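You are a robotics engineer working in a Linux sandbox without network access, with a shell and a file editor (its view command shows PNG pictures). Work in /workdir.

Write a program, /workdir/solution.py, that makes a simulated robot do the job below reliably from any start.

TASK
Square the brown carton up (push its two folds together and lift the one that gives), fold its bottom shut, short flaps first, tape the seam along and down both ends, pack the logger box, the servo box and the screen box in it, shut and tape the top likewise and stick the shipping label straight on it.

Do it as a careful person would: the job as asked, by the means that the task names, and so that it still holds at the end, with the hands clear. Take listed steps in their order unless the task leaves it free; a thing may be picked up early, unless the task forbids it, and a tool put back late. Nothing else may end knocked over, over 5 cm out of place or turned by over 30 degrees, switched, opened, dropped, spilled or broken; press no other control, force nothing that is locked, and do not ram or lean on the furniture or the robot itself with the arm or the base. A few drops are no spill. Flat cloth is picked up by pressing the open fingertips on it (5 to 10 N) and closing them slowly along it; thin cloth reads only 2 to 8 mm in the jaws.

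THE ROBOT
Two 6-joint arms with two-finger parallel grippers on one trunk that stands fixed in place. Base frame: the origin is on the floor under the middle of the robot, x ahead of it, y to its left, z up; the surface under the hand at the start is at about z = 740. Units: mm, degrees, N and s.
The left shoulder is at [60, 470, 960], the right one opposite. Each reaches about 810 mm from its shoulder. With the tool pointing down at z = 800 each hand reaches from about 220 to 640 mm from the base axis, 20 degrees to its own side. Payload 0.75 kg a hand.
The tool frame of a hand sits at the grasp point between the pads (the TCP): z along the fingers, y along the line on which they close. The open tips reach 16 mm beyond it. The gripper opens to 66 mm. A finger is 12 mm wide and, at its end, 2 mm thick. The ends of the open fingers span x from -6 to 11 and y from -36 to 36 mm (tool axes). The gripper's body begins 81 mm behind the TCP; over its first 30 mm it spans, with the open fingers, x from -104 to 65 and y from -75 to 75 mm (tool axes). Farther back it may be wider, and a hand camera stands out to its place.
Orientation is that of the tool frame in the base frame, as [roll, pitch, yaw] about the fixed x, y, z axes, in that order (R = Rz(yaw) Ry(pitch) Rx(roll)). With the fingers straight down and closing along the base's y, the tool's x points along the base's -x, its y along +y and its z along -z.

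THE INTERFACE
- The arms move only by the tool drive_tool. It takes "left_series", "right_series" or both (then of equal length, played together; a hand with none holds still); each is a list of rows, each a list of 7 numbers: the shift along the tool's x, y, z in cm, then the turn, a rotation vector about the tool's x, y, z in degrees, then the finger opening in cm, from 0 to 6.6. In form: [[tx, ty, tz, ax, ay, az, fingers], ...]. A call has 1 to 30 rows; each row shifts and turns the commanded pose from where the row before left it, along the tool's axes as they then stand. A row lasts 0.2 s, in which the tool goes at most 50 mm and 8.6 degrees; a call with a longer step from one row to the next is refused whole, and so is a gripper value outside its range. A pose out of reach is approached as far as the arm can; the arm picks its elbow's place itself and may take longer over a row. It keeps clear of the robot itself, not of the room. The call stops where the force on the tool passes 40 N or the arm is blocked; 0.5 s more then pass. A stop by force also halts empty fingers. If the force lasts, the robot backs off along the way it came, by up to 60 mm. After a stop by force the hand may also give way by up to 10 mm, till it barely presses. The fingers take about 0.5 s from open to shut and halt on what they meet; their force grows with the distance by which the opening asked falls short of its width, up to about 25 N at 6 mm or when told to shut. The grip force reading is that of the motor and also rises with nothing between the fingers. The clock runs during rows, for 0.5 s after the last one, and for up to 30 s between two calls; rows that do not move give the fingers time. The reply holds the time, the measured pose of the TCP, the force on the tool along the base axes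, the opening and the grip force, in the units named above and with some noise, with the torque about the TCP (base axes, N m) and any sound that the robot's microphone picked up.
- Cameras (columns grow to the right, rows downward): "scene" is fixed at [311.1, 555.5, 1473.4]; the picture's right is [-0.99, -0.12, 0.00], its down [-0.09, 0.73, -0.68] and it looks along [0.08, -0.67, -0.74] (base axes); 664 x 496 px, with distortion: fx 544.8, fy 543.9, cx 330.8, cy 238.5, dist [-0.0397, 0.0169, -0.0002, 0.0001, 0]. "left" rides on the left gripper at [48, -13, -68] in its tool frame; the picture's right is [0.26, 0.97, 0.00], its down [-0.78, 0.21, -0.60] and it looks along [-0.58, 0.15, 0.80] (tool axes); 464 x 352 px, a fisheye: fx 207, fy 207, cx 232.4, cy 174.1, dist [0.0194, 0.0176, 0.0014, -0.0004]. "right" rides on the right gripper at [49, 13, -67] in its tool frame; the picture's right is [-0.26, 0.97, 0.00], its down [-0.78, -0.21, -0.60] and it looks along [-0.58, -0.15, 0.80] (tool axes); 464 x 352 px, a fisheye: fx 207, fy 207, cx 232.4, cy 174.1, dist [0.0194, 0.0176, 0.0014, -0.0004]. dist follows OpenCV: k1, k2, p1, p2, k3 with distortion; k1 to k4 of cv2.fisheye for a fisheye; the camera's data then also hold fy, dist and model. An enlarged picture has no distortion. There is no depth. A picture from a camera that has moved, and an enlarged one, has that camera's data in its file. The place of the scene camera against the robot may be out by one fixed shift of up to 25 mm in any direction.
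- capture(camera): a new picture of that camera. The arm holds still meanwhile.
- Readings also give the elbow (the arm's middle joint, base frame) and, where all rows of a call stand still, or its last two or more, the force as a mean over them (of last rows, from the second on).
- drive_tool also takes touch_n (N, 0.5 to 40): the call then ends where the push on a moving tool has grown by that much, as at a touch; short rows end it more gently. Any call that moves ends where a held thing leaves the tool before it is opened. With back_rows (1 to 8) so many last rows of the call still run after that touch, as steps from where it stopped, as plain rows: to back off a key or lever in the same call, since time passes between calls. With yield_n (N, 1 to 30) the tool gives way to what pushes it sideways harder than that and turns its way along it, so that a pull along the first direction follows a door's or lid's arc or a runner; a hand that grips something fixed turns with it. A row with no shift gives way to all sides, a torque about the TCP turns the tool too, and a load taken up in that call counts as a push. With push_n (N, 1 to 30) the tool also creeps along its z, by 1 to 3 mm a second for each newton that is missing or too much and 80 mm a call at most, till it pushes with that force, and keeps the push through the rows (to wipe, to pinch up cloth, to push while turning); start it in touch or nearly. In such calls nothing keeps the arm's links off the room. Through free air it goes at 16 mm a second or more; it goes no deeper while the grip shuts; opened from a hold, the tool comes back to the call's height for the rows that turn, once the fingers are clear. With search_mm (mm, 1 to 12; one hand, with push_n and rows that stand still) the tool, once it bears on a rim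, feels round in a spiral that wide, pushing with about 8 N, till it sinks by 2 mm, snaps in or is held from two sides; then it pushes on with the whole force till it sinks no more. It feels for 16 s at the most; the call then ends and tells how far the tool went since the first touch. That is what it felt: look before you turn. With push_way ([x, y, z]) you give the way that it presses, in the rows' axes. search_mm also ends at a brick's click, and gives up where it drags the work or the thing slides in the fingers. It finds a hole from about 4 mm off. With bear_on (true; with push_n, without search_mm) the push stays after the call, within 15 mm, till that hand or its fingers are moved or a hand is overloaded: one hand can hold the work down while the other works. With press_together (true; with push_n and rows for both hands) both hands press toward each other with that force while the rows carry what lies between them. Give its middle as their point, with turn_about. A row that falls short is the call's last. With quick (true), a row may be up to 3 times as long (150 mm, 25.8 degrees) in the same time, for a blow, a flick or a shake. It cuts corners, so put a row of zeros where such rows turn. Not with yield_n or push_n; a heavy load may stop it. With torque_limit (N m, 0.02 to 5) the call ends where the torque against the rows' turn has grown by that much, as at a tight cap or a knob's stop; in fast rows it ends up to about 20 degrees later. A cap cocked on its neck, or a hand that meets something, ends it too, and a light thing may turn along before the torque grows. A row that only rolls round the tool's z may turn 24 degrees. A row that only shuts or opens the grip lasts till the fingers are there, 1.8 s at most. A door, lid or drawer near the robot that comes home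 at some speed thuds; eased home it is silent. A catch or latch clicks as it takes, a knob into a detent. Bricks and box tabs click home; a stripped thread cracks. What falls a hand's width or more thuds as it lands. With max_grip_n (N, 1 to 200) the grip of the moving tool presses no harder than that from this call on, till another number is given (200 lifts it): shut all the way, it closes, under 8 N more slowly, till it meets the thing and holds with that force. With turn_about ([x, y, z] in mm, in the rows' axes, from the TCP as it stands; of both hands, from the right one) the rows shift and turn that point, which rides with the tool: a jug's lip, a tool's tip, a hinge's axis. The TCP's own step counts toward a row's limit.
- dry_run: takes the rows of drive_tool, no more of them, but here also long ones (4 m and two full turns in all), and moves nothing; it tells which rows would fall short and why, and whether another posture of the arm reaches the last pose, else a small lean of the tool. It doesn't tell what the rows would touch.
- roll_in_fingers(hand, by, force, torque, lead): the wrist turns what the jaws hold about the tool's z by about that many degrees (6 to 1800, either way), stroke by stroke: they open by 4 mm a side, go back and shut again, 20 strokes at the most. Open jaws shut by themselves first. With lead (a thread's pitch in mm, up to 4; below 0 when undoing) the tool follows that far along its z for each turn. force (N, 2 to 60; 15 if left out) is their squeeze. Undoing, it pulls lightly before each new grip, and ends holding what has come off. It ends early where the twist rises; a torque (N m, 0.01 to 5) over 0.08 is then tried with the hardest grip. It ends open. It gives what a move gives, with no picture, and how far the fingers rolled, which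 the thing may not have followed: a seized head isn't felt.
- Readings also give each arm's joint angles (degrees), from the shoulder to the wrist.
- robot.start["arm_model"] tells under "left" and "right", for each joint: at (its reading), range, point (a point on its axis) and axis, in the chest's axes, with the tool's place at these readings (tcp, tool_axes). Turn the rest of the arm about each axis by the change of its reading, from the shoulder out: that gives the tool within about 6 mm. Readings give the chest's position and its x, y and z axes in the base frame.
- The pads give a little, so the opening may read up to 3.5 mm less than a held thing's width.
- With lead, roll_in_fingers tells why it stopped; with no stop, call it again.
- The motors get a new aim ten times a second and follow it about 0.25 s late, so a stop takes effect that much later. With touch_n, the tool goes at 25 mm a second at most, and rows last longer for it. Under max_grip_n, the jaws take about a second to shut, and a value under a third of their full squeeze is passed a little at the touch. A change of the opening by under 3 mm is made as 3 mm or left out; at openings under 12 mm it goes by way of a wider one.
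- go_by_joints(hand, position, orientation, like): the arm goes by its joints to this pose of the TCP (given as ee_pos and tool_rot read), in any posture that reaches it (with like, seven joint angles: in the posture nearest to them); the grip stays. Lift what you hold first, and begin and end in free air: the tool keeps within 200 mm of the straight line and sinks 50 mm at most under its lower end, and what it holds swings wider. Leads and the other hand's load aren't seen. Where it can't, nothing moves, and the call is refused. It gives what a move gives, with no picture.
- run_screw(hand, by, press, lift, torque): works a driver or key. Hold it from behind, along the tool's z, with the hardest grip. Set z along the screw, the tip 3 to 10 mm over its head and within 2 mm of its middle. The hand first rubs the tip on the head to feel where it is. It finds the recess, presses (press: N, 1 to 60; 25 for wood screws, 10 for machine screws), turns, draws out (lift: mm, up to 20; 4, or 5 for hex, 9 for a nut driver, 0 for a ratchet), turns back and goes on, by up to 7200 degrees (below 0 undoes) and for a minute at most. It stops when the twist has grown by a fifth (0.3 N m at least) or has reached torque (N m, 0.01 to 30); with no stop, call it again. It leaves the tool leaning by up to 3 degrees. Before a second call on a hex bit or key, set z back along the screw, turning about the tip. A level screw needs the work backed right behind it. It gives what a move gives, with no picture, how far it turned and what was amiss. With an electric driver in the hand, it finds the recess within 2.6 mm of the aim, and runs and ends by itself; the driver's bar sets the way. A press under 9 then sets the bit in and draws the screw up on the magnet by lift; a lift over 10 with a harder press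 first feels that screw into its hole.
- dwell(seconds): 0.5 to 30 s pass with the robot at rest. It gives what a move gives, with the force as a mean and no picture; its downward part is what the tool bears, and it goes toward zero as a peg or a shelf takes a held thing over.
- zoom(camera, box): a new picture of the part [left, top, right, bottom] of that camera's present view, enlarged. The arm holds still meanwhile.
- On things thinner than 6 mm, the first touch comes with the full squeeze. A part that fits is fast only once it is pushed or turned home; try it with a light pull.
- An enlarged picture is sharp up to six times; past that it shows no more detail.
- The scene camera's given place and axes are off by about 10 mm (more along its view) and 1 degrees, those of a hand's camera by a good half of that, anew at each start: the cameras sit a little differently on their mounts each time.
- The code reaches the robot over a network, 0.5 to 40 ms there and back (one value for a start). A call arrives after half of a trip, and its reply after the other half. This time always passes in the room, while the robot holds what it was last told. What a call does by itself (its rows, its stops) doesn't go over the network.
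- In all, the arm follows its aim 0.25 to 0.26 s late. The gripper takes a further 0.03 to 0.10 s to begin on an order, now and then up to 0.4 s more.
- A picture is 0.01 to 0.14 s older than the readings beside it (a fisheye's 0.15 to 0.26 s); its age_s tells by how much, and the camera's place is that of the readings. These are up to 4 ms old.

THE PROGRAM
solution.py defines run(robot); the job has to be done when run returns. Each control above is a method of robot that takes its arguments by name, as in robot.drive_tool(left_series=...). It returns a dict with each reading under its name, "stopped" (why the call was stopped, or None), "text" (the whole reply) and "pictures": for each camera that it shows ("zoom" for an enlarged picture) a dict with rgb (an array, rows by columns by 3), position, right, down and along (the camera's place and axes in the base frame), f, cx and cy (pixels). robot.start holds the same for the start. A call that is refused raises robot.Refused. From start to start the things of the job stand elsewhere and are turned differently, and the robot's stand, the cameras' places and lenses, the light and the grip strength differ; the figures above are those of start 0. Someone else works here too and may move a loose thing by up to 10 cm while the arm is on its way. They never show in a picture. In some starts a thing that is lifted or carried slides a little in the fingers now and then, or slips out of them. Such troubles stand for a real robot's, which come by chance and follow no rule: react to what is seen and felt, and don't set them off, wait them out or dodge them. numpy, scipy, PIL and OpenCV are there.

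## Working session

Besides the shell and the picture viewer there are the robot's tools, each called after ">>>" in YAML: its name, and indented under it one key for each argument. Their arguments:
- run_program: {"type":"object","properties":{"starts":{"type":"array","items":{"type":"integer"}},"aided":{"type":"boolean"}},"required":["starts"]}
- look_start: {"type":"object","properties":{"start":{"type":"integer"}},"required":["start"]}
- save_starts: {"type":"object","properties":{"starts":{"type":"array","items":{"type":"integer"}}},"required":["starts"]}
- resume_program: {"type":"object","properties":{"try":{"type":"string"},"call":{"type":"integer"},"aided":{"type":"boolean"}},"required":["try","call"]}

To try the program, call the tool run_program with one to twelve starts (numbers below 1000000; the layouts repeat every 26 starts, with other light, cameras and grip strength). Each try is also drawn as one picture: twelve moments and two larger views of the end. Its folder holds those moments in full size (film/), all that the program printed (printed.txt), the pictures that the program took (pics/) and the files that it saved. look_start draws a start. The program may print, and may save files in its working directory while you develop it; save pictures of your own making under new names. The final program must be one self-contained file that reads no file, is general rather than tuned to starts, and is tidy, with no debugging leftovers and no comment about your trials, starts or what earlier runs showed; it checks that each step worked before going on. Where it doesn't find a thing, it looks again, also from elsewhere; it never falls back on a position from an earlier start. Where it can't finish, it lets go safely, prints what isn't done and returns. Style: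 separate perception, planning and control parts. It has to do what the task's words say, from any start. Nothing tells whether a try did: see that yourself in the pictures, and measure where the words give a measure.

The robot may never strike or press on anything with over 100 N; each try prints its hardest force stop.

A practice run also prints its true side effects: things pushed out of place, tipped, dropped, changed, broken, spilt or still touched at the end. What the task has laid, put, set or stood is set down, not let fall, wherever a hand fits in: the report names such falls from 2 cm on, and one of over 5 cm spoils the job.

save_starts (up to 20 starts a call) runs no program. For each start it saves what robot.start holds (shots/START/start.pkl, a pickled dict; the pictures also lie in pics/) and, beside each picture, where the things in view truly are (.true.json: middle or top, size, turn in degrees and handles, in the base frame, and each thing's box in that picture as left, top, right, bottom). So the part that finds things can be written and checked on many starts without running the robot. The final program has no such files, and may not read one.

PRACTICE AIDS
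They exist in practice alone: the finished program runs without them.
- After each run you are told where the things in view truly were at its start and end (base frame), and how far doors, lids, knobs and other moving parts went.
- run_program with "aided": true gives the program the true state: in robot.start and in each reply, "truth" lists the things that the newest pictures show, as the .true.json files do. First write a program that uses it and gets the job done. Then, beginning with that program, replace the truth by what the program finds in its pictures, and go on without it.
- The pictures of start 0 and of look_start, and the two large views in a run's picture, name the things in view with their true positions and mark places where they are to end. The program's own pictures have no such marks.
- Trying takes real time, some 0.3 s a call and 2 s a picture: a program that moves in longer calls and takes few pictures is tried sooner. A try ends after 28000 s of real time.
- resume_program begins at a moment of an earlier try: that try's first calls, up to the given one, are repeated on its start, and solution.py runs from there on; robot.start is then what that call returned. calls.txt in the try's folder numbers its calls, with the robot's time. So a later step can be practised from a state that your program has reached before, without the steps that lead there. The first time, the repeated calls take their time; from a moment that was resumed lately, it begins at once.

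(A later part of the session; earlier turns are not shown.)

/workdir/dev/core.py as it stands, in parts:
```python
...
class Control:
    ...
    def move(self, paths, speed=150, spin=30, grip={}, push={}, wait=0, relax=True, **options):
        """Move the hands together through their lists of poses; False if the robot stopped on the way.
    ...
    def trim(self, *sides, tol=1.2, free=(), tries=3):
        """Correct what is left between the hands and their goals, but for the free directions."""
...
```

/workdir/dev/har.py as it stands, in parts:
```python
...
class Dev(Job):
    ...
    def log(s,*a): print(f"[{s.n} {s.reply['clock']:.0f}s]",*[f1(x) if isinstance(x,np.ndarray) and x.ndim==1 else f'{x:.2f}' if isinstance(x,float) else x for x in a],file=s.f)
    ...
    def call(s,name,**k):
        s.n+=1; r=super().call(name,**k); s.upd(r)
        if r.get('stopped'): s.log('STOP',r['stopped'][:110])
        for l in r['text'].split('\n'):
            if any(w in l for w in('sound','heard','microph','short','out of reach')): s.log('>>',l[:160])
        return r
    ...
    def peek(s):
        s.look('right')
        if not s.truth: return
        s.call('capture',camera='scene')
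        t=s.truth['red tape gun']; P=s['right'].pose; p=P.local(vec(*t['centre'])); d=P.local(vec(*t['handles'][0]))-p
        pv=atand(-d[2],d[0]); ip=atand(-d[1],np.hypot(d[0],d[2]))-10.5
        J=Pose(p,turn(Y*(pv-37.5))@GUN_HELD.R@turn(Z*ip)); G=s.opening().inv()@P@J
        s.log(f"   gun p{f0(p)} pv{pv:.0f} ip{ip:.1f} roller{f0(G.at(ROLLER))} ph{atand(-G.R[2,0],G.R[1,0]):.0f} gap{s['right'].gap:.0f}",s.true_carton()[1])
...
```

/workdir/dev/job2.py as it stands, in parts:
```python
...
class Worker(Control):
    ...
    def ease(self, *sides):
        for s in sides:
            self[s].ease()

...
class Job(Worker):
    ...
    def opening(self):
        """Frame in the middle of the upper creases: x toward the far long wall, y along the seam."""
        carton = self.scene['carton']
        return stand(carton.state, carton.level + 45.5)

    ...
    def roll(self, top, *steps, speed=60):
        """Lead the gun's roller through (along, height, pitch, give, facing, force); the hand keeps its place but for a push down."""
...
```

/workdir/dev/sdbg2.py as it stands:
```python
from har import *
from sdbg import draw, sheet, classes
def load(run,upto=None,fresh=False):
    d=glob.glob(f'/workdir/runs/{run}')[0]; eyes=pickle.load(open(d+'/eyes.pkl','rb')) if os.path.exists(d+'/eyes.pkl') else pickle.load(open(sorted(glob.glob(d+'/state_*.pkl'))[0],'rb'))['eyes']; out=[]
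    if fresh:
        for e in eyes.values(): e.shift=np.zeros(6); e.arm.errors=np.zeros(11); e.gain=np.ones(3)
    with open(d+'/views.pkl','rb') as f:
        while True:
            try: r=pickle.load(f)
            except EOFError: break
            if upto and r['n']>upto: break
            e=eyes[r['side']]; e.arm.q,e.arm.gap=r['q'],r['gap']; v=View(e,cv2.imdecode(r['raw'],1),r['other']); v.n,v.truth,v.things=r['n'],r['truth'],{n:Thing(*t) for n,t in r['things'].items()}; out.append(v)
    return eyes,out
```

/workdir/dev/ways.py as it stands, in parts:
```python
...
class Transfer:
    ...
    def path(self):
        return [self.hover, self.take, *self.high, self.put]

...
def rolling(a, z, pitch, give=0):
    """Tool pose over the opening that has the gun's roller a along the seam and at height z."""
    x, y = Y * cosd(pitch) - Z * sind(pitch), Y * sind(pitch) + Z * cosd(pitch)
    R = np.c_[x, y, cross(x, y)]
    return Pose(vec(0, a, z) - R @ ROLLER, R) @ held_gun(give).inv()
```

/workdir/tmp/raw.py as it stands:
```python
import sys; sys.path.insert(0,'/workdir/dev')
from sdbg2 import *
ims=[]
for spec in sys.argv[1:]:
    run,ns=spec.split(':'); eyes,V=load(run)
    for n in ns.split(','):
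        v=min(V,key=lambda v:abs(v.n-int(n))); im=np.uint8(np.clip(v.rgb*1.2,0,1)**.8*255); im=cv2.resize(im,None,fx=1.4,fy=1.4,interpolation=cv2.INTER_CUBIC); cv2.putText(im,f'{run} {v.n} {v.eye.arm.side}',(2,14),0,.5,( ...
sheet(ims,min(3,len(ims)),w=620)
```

>>> resume_program:
  try: "096_start8"
  call: 467
  aided: true

```text
start 8: the program ran to its end; ended at 716 s after 69 calls; force stops 0; side effects: none; picture: runs/100_start8/film.png
truly, at the start (base frame, mm): brown carton middle [423.0, -112.0, 742.0], turned -89.0 degrees; logger box middle [317.0, 213.0, 760.0], turned 15.0 degrees; brown carton inside top [384.0, -113.0, 818.0], turned -89.0 degrees; servo box middle [456.0, 180.0, 757.0], turned -87.0 degrees; screen box middle [608.0, 67.0, 755.0], turned -126.0 degrees; shipping label middle [612.0, -223.0, 815.0], turned -118.0 degrees; brown carton left bottom flap middle [343.0, -78.0, 748.0], turned to 0.0 degrees (shut 90.0, open 0.0); brown carton front bottom flap middle [340.0, -114.0, 742.0], turned to 0.0 degrees (shut 90.0, open 0.0); brown carton left wall middle [423.0, -77.0, 748.0], turned to 2.0 degrees (shut 90.0, open 0.0); brown carton back bottom flap middle [342.0, -263.0, 751.0], turned to 0.0 degrees (shut 90.0, open 0.0); brown carton back wall middle [426.0, -262.0, 751.0], turned to 178.0 degrees (shut 90.0, open 0.0); brown carton left top flap middle [503.0, -76.0, 748.0], turned to 0.0 degrees (shut 90.0, open 0.0); brown carton front top flap middle [507.0, -111.0, 742.0], turned to 0.0 degrees (shut 90.0, open 0.0); brown carton back top flap middle [510.0, -261.0, 751.0], turned to 0.0 degrees (shut 90.0, open 0.0); label feeder middle [635.0, -235.0, 777.0], turned -118.0 degrees
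truly, at the end (base frame, mm): brown carton middle [283.0, -97.0, 861.0], turned -142.0 degrees; logger box middle [369.0, 459.0, 760.0], turned 88.0 degrees; brown carton inside top [330.0, -158.0, 901.0], turned -142.0 degrees; servo box middle [486.0, 400.0, 757.0], turned -100.0 degrees; screen box middle [558.0, 106.0, 765.0], turned -128.0 degrees; shipping label middle [612.0, -223.0, 815.0], turned -118.0 degrees; brown carton right bottom flap middle [273.0, -201.0, 903.0], turned to 90.0 degrees (shut 90.0, open 0.0); brown carton right wall middle [243.0, -225.0, 861.0], turned to 91.2 degrees (shut 90.0, open 0.0); brown carton left bottom flap middle [390.0, -113.0, 903.0], turned to 90.0 degrees (shut 90.0, open 0.0); brown carton left wall middle [420.0, -89.0, 861.0], turned to 91.2 degrees (shut 90.0, open 0.0); brown carton front bottom flap middle [307.0, -127.0, 907.0], turned to 89.9 degrees (shut 90.0, open 0.0); brown carton back bottom flap middle [356.0, -187.0, 907.0], turned to 90.3 degrees (shut 90.0, open 0.0); brown carton right top flap middle [243.0, -225.0, 782.0], turned to -0.0 degrees (shut 90.0, open 0.0); brown carton left top flap middle [420.0, -89.0, 782.0], turned to 0.0 degrees (shut 90.0, open 0.0); brown carton back wall middle [380.0, -217.0, 861.0], turned to 88.8 degrees (shut 90.0, open 0.0); brown carton front top flap middle [284.0, -98.0, 778.0], turned to 1.5 degrees (shut 90.0, open 0.0)
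truly, parts that move: brown carton left bottom flap turns from 90 (shut) to 0 (open) degrees: 0 at the start, 0 to 90 on the way, 90 at the end; brown carton front bottom flap turns from 90 (shut) to 0 (open) degrees: 0 at the start, 0 to 89.9 on the way, 89.9 at the end; brown carton left wall turns from 90 (shut) to 0 (open) degrees: 2 at the start, 2 to 91.2 on the way, 91.2 at the end; brown carton back bottom flap turns from 90 (shut) to 0 (open) degrees: 0 at the start, 0 to 90.3 on the way, 90.3 at the end; brown carton back wall turns from 90 (shut) to 0 (open) degrees: 178 at the start, 88.8 to 178 on the way, 88.8 at the end; brown carton left top flap turns from 90 (shut) to 0 (open) degrees: 0 at the start, 0 to 0 on the way, 0 at the end; brown carton front top flap turns from 90 (shut) to 0 (open) degrees: 0 at the start, 0 to 4.1 on the way, 1.5 at the end; brown carton back top flap turns from 90 (shut) to 0 (open) degrees: 0 at the start, 0 to 0.3 on the way, 0.3 at the end
ok | 529 calls 708s sim 130s real
```

```bash
cd /workdir && tmp/L | tail -22
```

```text
[493 666s] >> heard: rip
[493 666s] roll [-132.0 8.0 76.0 0.0 90.0 8.0] e [-1.2 -8.0 -4.8] [-1.9 0.2 -0.5] F [1.4 9.8 -0.9] gap 21.80
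[494 669s] roll [-133.0 2.0 37.0 0.0 180.0 0.0] e [-2.7 -5.4 -5.0] [-1.3 0.8 -0.4] F [1.5 4.9 -1.2] gap 21.80
[497 672s] roll [-125.0 2.0 37.0 0.0 180.0 0.0] e [1.5 2.0 1.7] [0.3 -0.3 0.2] F [-2.1 -5.7 -7.4] gap 21.80
[500 673s]    gun p[-39 16 32] pv39 ip-1.1 roller[-2 -126 1] ph38 gap22
[501 674s] >> heard: rip
[501 674s] roll [-125.0 -24.0 44.0 -9.0 180.0 7.0] e [2.5 0.6 0.6] [-0.0 0.1 -0.3] F [1.9 -5.7 0.6] gap 24.30
[504 675s]    gun p[-42 7 32] pv37 ip-9.9 roller[4 -126 -26] ph45 gap24
[505 676s] >> heard: snap
[505 676s] roll [-125.0 -46.0 46.0 -13.0 180.0 7.0] e [-2.1 -2.5 -1.2] [-0.7 0.4 0.0] F [0.4 -8.1 3.2] gap 25.30
[508 678s]    gun p[-44 4 29] pv34 ip-12.9 roller[10 -128 -48] ph47 gap25
[509 678s] roll [-125.0 -46.0 51.0 -12.0 180.0 5.0] e [-3.4 -0.1 0.3] [0.2 0.2 0.3] F [-2.3 -11.0 -6.1] gap 25.50
[510 680s] roll [-125.0 -46.0 55.0 -12.0 180.0 5.0] e [-2.3 -0.9 -0.4] [-0.2 0.1 0.1] F [-2.7 -11.1 -6.7] gap 25.70
[511 680s] roll [-125.0 -46.0 59.0 -12.0 180.0 5.0] e [-0.9 -0.0 0.1] [0.1 -0.0 -0.2] F [-0.7 -11.4 -5.9] gap 26.10
[514 682s]    gun p[-44 2 28] pv33 ip-15.2 roller[15 -137 -49] ph62 gap26
[518 689s] SAVED 9 call 518
[518 689s] ===== putting the tape gun back
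[523 697s]    gun p[-41 15 31] pv40 ip-5.9 roller[534 74 -127] ph50 gap23
[529 708s]   see tape gun [575.5 -479.2 0.8] share 0.72 err [2.5 -0.2 0.8] z769 t0
[529 708s] SAVED 10 call 529
[536 716s] tape ........####.###########################################.############
[536 716s] (np.int64(21), np.int64(221), np.int64(57))
```

```bash
cd /workdir; grep -h pinched runs/09*/log.txt | head; grep -l . runs/*/calls.txt | tail -1; tail -5 runs/100_start8/calls.txt | cut -c1-300; python - <<'E'
import sys; sys.path.insert(0,'dev')
from sdbg2 import *
eyes,V=load('100_start8')
for v in V:
    t=v.truth.get('red tape gun')
    if t: print(v.n,{k:t[k] for k in t if k not in('box','name')})
E
cat dev/hand.py | head -40
```

```text
[246 353s] pinched 2.50 24.80
[394 539s] pinched 2.50 22.50
[584 798s] pinched 2.50 22.90
[736 1033s] pinched 2.50 22.70
runs/100_start8/calls.txt
532 712.5 s dwell
533 712.6 s capture
534 715.1 s go_by_joints
535 716.1 s dwell
536 716.2 s capture
474 {'centre': [456.0, -60.0, 1010.0], 'size': [307.0, 125.0, 58.0], 'yaw': 42.0, 'tilt': 91, 'foot_top_z': [848.0, 1173.0], 'handles': [[430.0, -82.0, 1099.0]]}
479 {'centre': [426.0, -85.0, 1069.0], 'size': [307.0, 125.0, 58.0], 'yaw': 40.0, 'tilt': 89, 'foot_top_z': [904.0, 1235.0], 'handles': [[391.0, -115.0, 1153.0]]}
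491 {'centre': [291.0, -192.0, 1068.0], 'size': [307.0, 125.0, 58.0], 'yaw': 40.0, 'tilt': 90, 'foot_top_z': [907.0, 1230.0], 'handles': [[266.0, -212.0, 1158.0]]}
499 {'centre': [169.0, -284.0, 1034.0], 'size': [307.0, 125.0, 58.0], 'yaw': 37.0, 'tilt': 90, 'foot_top_z': [891.0, 1177.0], 'handles': [[101.0, -335.0, 1078.0]]}
503 {'centre': [183.0, -277.0, 1016.0], 'size': [307.0, 125.0, 58.0], 'yaw': 35.0, 'tilt': 91, 'foot_top_z': [863.0, 1169.0], 'handles': [[118.0, -322.0, 1070.0]]}
507 {'centre': [185.0, -275.0, 996.0], 'size': [307.0, 125.0, 58.0], 'yaw': 32.0, 'tilt': 92, 'foot_top_z': [841.0, 1151.0], 'handles': [[119.0, -315.0, 1052.0]]}
513 {'centre': [210.0, -258.0, 1006.0], 'size': [307.0, 125.0, 58.0], 'yaw': 27.0, 'tilt': 89, 'foot_top_z': [841.0, 1171.0], 'handles': [[157.0, -285.0, 1080.0]]}
522 {'centre': [611.0, -477.0, 869.0], 'size': [307.0, 125.0, 58.0], 'yaw': -5.0, 'tilt': 40, 'foot_top_z': [744.0, 994.0], 'handles': [[538.0, -487.0, 930.0]]}
529 {'centre': [573.0, -479.0, 769.0], 'size': [307.0, 125.0, 58.0], 'yaw': 0.0, 'tilt': 0, 'foot_top_z': [740.0, 798.0], 'handles': [[480.0, -496.0, 769.0]]}
from core import *
from scipy.spatial import ConvexHull
from shapes import *
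def boxv(x,y,z): return np.array([(a,b,c) for a in x for b in y for c in z],float)
def samples(V,step=1.5):
    H=ConvexHull(V); out=[]
    for s in H.simplices:
        a,b,c=V[s]; n=int(max(norm(b-a),norm(c-a),norm(c-b))/step)+1
        i,j=np.meshgrid(np.arange(n+1),np.arange(n+1)); m=i+j<=n
        out.append(a+np.outer(i[m]/n,b-a)+np.outer(j[m]/n,c-a))
    P=np.vstack(out); return P[np.unique((P/step*1.5).round(),axis=0,return_index=True)[1]]
FINGER=samples(np.vstack([boxv((-3.5,8.5),(0,2),[16]),boxv((-21,23),(4,20),[-29]),boxv((-28,28),(6.5,28),[-52]),boxv((-19,19),(7,28),[-81])]))
RAIL=samples(np.vstack([boxv((-8,8),(-75,75),[-71]),boxv((-22,22),(-75,75),(-83,-106))]),3); BODY=samples(boxv((-35,30),(-28,28),(-106,-230)),4)
EYE=samples(boxv((20,65),(-24,-2),(-76,-100)),3); D405=samples(np.vstack([boxv([-104],(-25,25),[-102]),boxv([-116],(-25,25),[-125]),boxv([-72],(-25,25),[-146]),boxv([-62],(-25,25),[-122])]),3)
def parts(side,gap):
    m=vec(1,-1,1)
    return dict(fp=FINGER+Y*gap/2,fm=(FINGER+Y*gap/2)*m,rail=RAIL,body=BODY,eye=EYE*(1 if side=='left' else m),d405=D405)
def sdf(P,slab):
    d=np.abs(slab[0].local(P))-slab[1]
    return np.linalg.norm(np.maximum(d,0),axis=1)+np.minimum(d.max(1),0)
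NAMES=[f'{w}.{p}' for w in WALLS for p in ('wall','bot','top')]
def near(side,pose,gap,slabs,names=NAMES,lim=8):
    out={}
    for k,P in parts(side,gap).items():
        W=pose.at(P)
        for n,s in zip(names,slabs):
            d=sdf(W,s); i=d.argmin()
            if d[i]<lim: out[k,n]=(round(float(d[i]),1),P[i].round().astype(int).tolist())
    return out
def placed(B,flaps,skew=90): return [(B@p,h) for p,h in carton_slabs(skew,flaps)]
from scipy.spatial import cKDTree
def cyl(c,r,z): return np.array([(c[0]+r*cosd(a),c[1]+r*sind(a),k) for a in range(0,360,15) for k in z])
GUN=dict(roll=samples(cyl((38,7.5),55,(-25,25)),3),handle=samples(boxv((-153,-23),(-27,-7),(-20,20)),3),roller=samples(cyl((142,-51),11.5,(-25,25)),2),
  blade=samples(boxv((122,132),(-38,-30),(-25,25)),2),plate=samples(np.array([(a,b,k) for a,b in((-40,-25),(-40,35),(70,35),(147,-46),(140,-57),(60,-25)) for k in(-29,-26)],float),3))
def cloud(side,pose,gap): return {k:pose.at(v) for k,v in parts(side,gap).items()}
def apart(A,B):
    return min((round(float(cKDTree(a).query(b[::3])[0].min())),k,l) for k,a in A.items() for l,b in B.items())
```

```bash
cd /workdir && python tmp/raw.py 100_start8:499,503,507,474,479,489
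```

```text
(no output)
```

View /workdir/tmp/m.png

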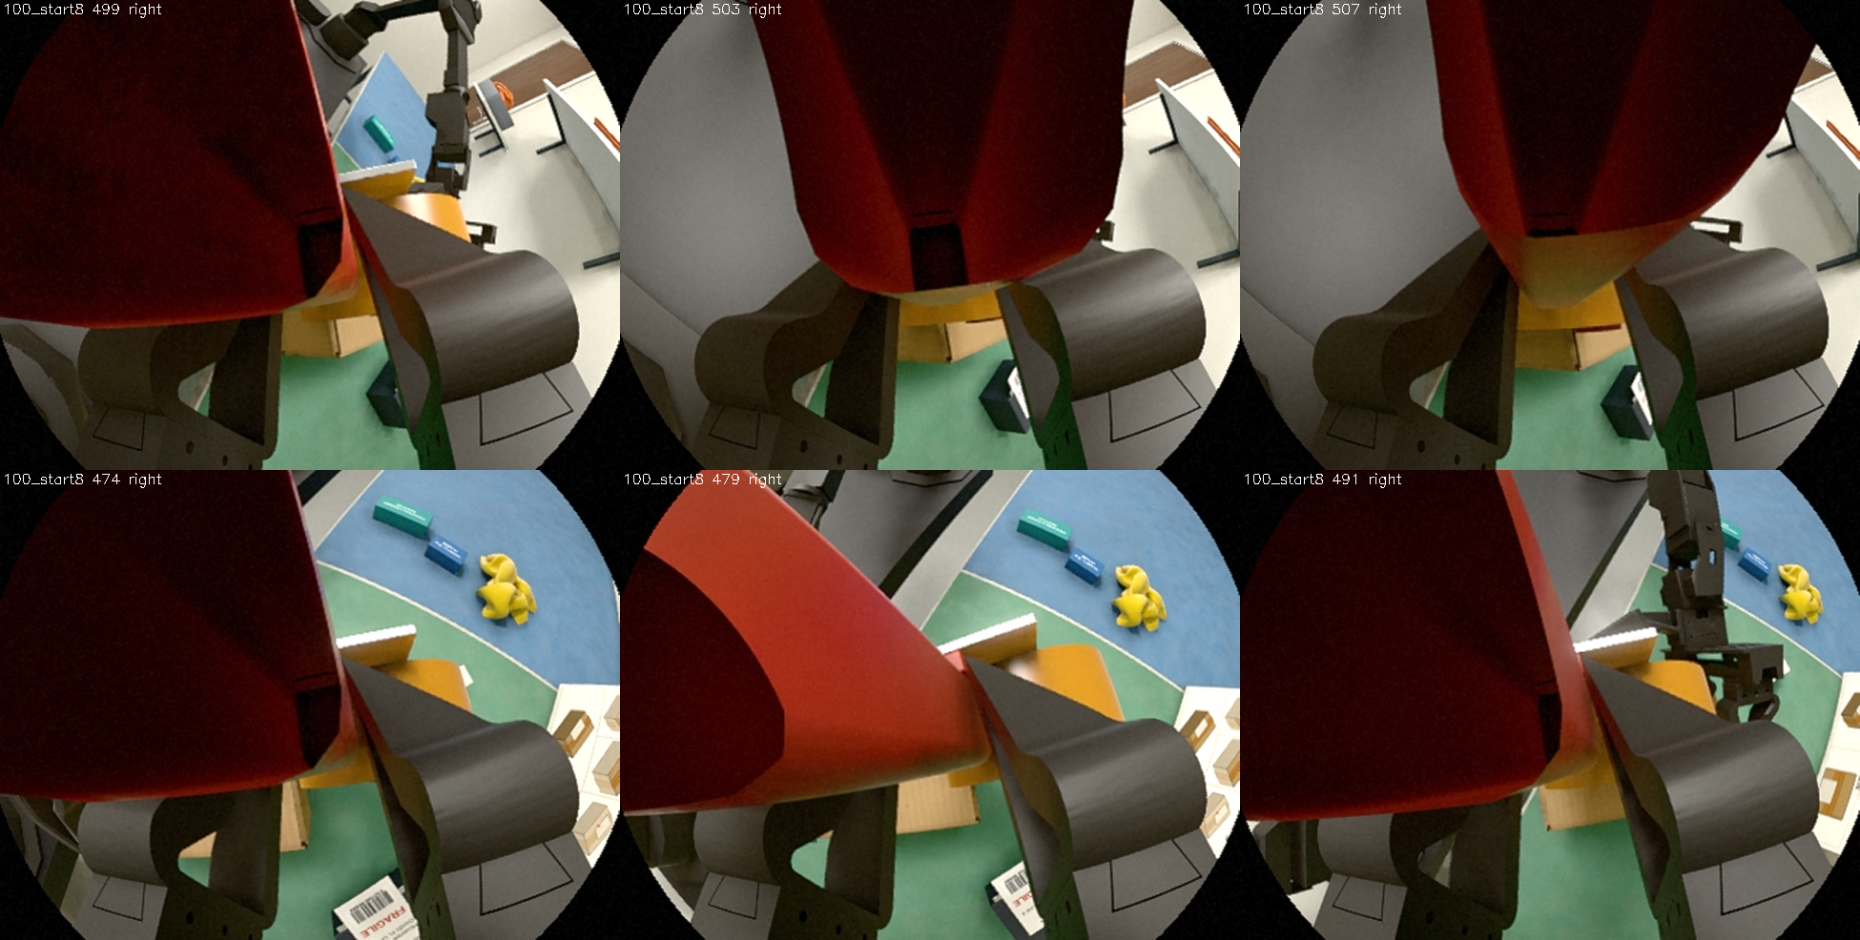

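```bash
cd /workdir && python - <<'E'
import sys; sys.path.insert(0,'dev')
from sdbg2 import *
for f in sorted(glob.glob('runs/09[456]*/state_[238].pkl')):
    try:
        d=pickle.load(open(f,'rb')); print(f,[(a.grip,a.gap,a.squeeze) for a in d['arms'].values()])
    except Exception as e: print(f,e)
E
cat > solution.py <<'E'
import sys; sys.path.insert(0,'/workdir/dev')
from har import *
def run(robot):
    d=Dev(robot); right=d['right']; top=d.opening(); log=d.log
    over = lambda a, z, pitch, x=0: top @ (rolling(a, z, pitch) + X * x)
    def go(*steps,speed=60):
        d.log=lambda *a:None; d.roll(top,*steps,speed=speed); d.log=log
        return [l for l in d.reply['text'].split('\n') if 'heard' in l],right.gap
    def grip(n): d.move({'right':None},max_grip_n=n,wait=5); return right.squeeze,right.gap
    d.move({'right': [right.goal + Z * 110, over(60, 140, 20, 110), over(140, 70, 40, 50), over(145, 20, 72), over(136, -48, 79)]}, speed=120)
    for n,speed in ((200,60),(19,60),(16,60),(19,110),(16,110),(200,30)):
        g=grip(n); d.trim('right'); go((125,-50,78,0,0,0))
        r=go((125, -50, 78, 3, 0, 6), (125, -26, 75, 7, 0, 6), (125, -4, 71, 11, 0, 6),speed=speed)
        right.ease(); grip(200)
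        r2=go((140,0,72,3,0,0),(150,40,60,0,0,0),(150,110,35,0,0,0),speed=120); go((150,20,70,0,0,0),(136,-48,79,0,0,0),speed=120)
        log('FAR',n,speed,g,r,r2); d.peek()
    d.move({'right': [over(150, 30, 70),over(100,120,50,60)]}, speed=120)
    for n,speed in ((200,110),(19,110),(16,110),(200,60),(19,60)):
        go((-100,90,50,0,0,0),(-145,40,45,0,0,0),(-133,2,37,0,0,0),speed=120)
        g=grip(n); d.trim('right'); go((-125,2,37,0,180,0))
        r=go((-125, 0, 39, -3, 180, 7), (-125, -40, 44, -12, 180, 7),speed=speed)
        right.ease(); grip(200)
        r2=go((-140,-20,44,-7,0,0),(-145,40,45,-5,0,0),(-145,130,60,0,0,0),speed=120); d.call('dwell',seconds=3)
        log('NEAR',n,speed,g,r,r2); d.peek()
        go((-145,60,70,0,0,0),(-145,60,100,0,0,0),speed=120); d.call('dwell',seconds=5); d.peek()
E
```

```text
runs/094_start0/state_2.pkl [(0, 0.0, 19.4), (np.float64(59.0), 59.4, 0.1)]
runs/094_start8/state_2.pkl [(np.float64(59.0), 58.9, 0.0), (0, 0.0, 16.9)]
runs/095_start0/state_2.pkl [(0, 0.0, 18.8), (np.float64(59.0), 59.2, 0.1)]
runs/095_start0/state_3.pkl [(0, 0.0, 18.7), (0, 0.0, 19.4)]
runs/095_start25/state_2.pkl [(np.float64(59.0), 58.7, 0.0), (np.float64(59.0), 59.4, 0.1)]
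runs/095_start25/state_3.pkl [(0, 0.0, 26.6), (0, 0.0, 25.8)]
runs/095_start8/state_2.pkl [(20, 20.0, 0.1), (0, 0.0, 17.1)]
runs/095_start8/state_3.pkl [(0, 0.0, 17.3), (0, 0.0, 16.5)]
runs/096_start0/state_2.pkl [(0, 0.0, 18.3), (np.float64(59.0), 59.2, 0.1)]
runs/096_start0/state_3.pkl [(0, 0.0, 18.3), (0, 0.0, 19.6)]
runs/096_start0/state_8.pkl [(66, 64.0, 0.0), (0, 21.8, 25.6)]
runs/096_start8/state_2.pkl [(0, 0.0, 17.9), (0, 0.0, 17.1)]
runs/096_start8/state_3.pkl [(0, 0.0, 17.5), (0, 0.0, 17.4)]
runs/096_start8/state_8.pkl [(66, 63.9, 0.2), (0, 21.8, 22.6)]
```

>>> resume_program:
  try: "096_start8"
  call: 467
  aided: true

```text
start 8: the program ran to its end; ended at 874 s after 148 calls; force stops 0; side effects: parcel back bottom is still touched; parcel gun is still touched; parcel front bottom is still touched; picture: runs/101_start8/film.png
truly, at the start (base frame, mm): brown carton middle [423.0, -112.0, 742.0], turned -89.0 degrees; logger box middle [317.0, 213.0, 760.0], turned 15.0 degrees; brown carton inside top [384.0, -113.0, 818.0], turned -89.0 degrees; servo box middle [456.0, 180.0, 757.0], turned -87.0 degrees; screen box middle [608.0, 67.0, 755.0], turned -126.0 degrees; shipping label middle [612.0, -223.0, 815.0], turned -118.0 degrees; brown carton left bottom flap middle [343.0, -78.0, 748.0], turned to 0.0 degrees (shut 90.0, open 0.0); brown carton front bottom flap middle [340.0, -114.0, 742.0], turned to 0.0 degrees (shut 90.0, open 0.0); brown carton left wall middle [423.0, -77.0, 748.0], turned to 2.0 degrees (shut 90.0, open 0.0); brown carton back bottom flap middle [342.0, -263.0, 751.0], turned to 0.0 degrees (shut 90.0, open 0.0); brown carton back wall middle [426.0, -262.0, 751.0], turned to 178.0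 degrees (shut 90.0, open 0.0); brown carton left top flap middle [503.0, -76.0, 748.0], turned to 0.0 degrees (shut 90.0, open 0.0); brown carton front top flap middle [507.0, -111.0, 742.0], turned to 0.0 degrees (shut 90.0, open 0.0); brown carton back top flap middle [510.0, -261.0, 751.0], turned to 0.0 degrees (shut 90.0, open 0.0); label feeder middle [635.0, -235.0, 777.0], turned -118.0 degrees
truly, at the end (base frame, mm): brown carton middle [293.0, -95.0, 861.0], turned -141.0 degrees; logger box middle [369.0, 459.0, 760.0], turned 88.0 degrees; brown carton inside top [342.0, -154.0, 901.0], turned -141.0 degrees; servo box middle [486.0, 400.0, 757.0], turned -100.0 degrees; screen box middle [558.0, 106.0, 765.0], turned -128.0 degrees; shipping label middle [612.0, -223.0, 815.0], turned -118.0 degrees; brown carton back bottom flap middle [371.0, -180.0, 907.0], turned to 90.0 degrees (shut 90.0, open 0.0); brown carton front bottom flap middle [317.0, -124.0, 907.0], turned to 90.0 degrees (shut 90.0, open 0.0); brown carton back wall middle [395.0, -210.0, 861.0], turned to 87.6 degrees (shut 90.0, open 0.0); red tape gun middle [270.0, -239.0, 1071.0], turned -136.0 degrees; brown carton left bottom flap middle [402.0, -107.0, 903.0], turned to 89.7 degrees (shut 90.0, open 0.0); brown carton left wall middle [431.0, -82.0, 861.0], turned to 92.4 degrees (shut 90.0, open 0.0); brown carton front top flap middle [293.0, -95.0, 778.0], turned to 0.6 degrees (shut 90.0, open 0.0); brown carton left top flap middle [431.0, -82.0, 782.0], turned to 0.0 degrees (shut 90.0, open 0.0); label feeder middle [635.0, -235.0, 777.0], turned -118.0 degrees
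truly, parts that move: brown carton left bottom flap turns from 90 (shut) to 0 (open) degrees: 0 at the start, 0 to 90 on the way, 89.7 at the end; brown carton front bottom flap turns from 90 (shut) to 0 (open) degrees: 0 at the start, 0 to 90.3 on the way, 90 at the end; brown carton left wall turns from 90 (shut) to 0 (open) degrees: 2 at the start, 2 to 92.5 on the way, 92.4 at the end; brown carton back bottom flap turns from 90 (shut) to 0 (open) degrees: 0 at the start, 0 to 90.3 on the way, 90 at the end; brown carton back wall turns from 90 (shut) to 0 (open) degrees: 178 at the start, 87.5 to 178 on the way, 87.6 at the end; brown carton left top flap turns from 90 (shut) to 0 (open) degrees: 0 at the start, 0 to 0 on the way, 0 at the end; brown carton front top flap turns from 90 (shut) to 0 (open) degrees: 0 at the start, 0 to 4 on the way, 0.6 at the end; brown carton back top flap turns from 90 (shut) to 0 (open) degrees: 0 at the start, 0 to 0 on the way, 0 at the end
```

```bash
cd /workdir && tmp/L 160 | tail -42
```

```text
[467 629s] resumed /workdir/runs/096_start8/key_8.pkl 0.07
[478 653s] FAR 200 60 (23.1, 21.8) (['heard: rip'], 24.4) (['heard: snap'], 22.1)
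[481 654s]    gun p[-37 18 33] pv42 ip1.8 roller[-11 142 -49] ph77 gap22
[487 666s] FAR 19 60 (23.4, 22.0) (['heard: rip'], 24.4) (['heard: snap'], 22.4)
[490 667s]    gun p[-39 18 35] pv43 ip2.1 roller[-16 142 -53] ph77 gap22
[499 683s] FAR 16 60 (13.8, 22.4) (['heard: rip'], 25.2) (['heard: snap'], 22.5)
[502 684s]    gun p[-44 19 35] pv43 ip2.6 roller[-11 146 -58] ph76 gap22
[510 699s] FAR 19 110 (22.2, 22.4) (['heard: rip'], 24.0) (['heard: snap'], 22.1)
[513 700s]    gun p[-49 19 34] pv41 ip2.4 roller[-3 144 -61] ph77 gap22
[519 712s] FAR 16 110 (14.3, 22.1) (['heard: rip'], 24.1) (['heard: snap'], 21.9)
[522 713s]    gun p[-53 20 34] pv41 ip3.0 roller[-1 148 -62] ph76 gap22
[528 726s] FAR 200 30 (23.1, 21.8) (['heard: rip'], 22.8) (['heard: snap'], 21.9)
[531 727s]    gun p[-52 22 35] pv43 ip4.6 roller[-6 156 -62] ph74 gap22
[539 747s] NEAR 200 110 (21.9, 20.1) ([], 25.4) ([], 19.5)
[542 748s]    gun p[-73 13 33] pv34 ip-4.1 roller[26 -150 100] ph65 gap19
[547 757s]    gun p[-76 4 22] pv28 ip-8.5 roller[37 -192 68] ph109 gap21
[556 777s] NEAR 19 110 (21.8, 19.2) ([], 25.4) ([], 18.9)
[559 778s]    gun p[-77 13 31] pv34 ip-3.9 roller[33 -151 98] ph65 gap19
[564 787s]    gun p[-79 5 23] pv29 ip-7.8 roller[35 -188 65] ph108 gap21
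[573 806s] NEAR 16 110 (14.6, 19.1) ([], 26.5) ([], 18.6)
[576 807s]    gun p[-79 12 33] pv35 ip-4.1 roller[29 -150 95] ph66 gap19
[581 816s]    gun p[-80 2 26] pv32 ip-9.7 roller[25 -195 66] ph110 gap21
[590 835s] NEAR 200 60 (19.3, 18.6) ([], 26.2) ([], 18.0)
[593 836s]    gun p[-86 10 25] pv30 ip-3.1 roller[52 -149 94] ph64 gap18
[598 845s]    gun p[-82 -0 32] pv37 ip-9.0 roller[16 -201 56] ph111 gap21
[607 864s] NEAR 19 60 (23.7, 18.1) ([], 27.2) ([], 17.4)
[610 865s]    gun p[-86 9 31] pv35 ip-4.2 roller[34 -150 89] ph65 gap17
[615 874s]    gun p[-86 5 30] pv35 ip-6.1 roller[30 -192 47] ph109 gap18
```

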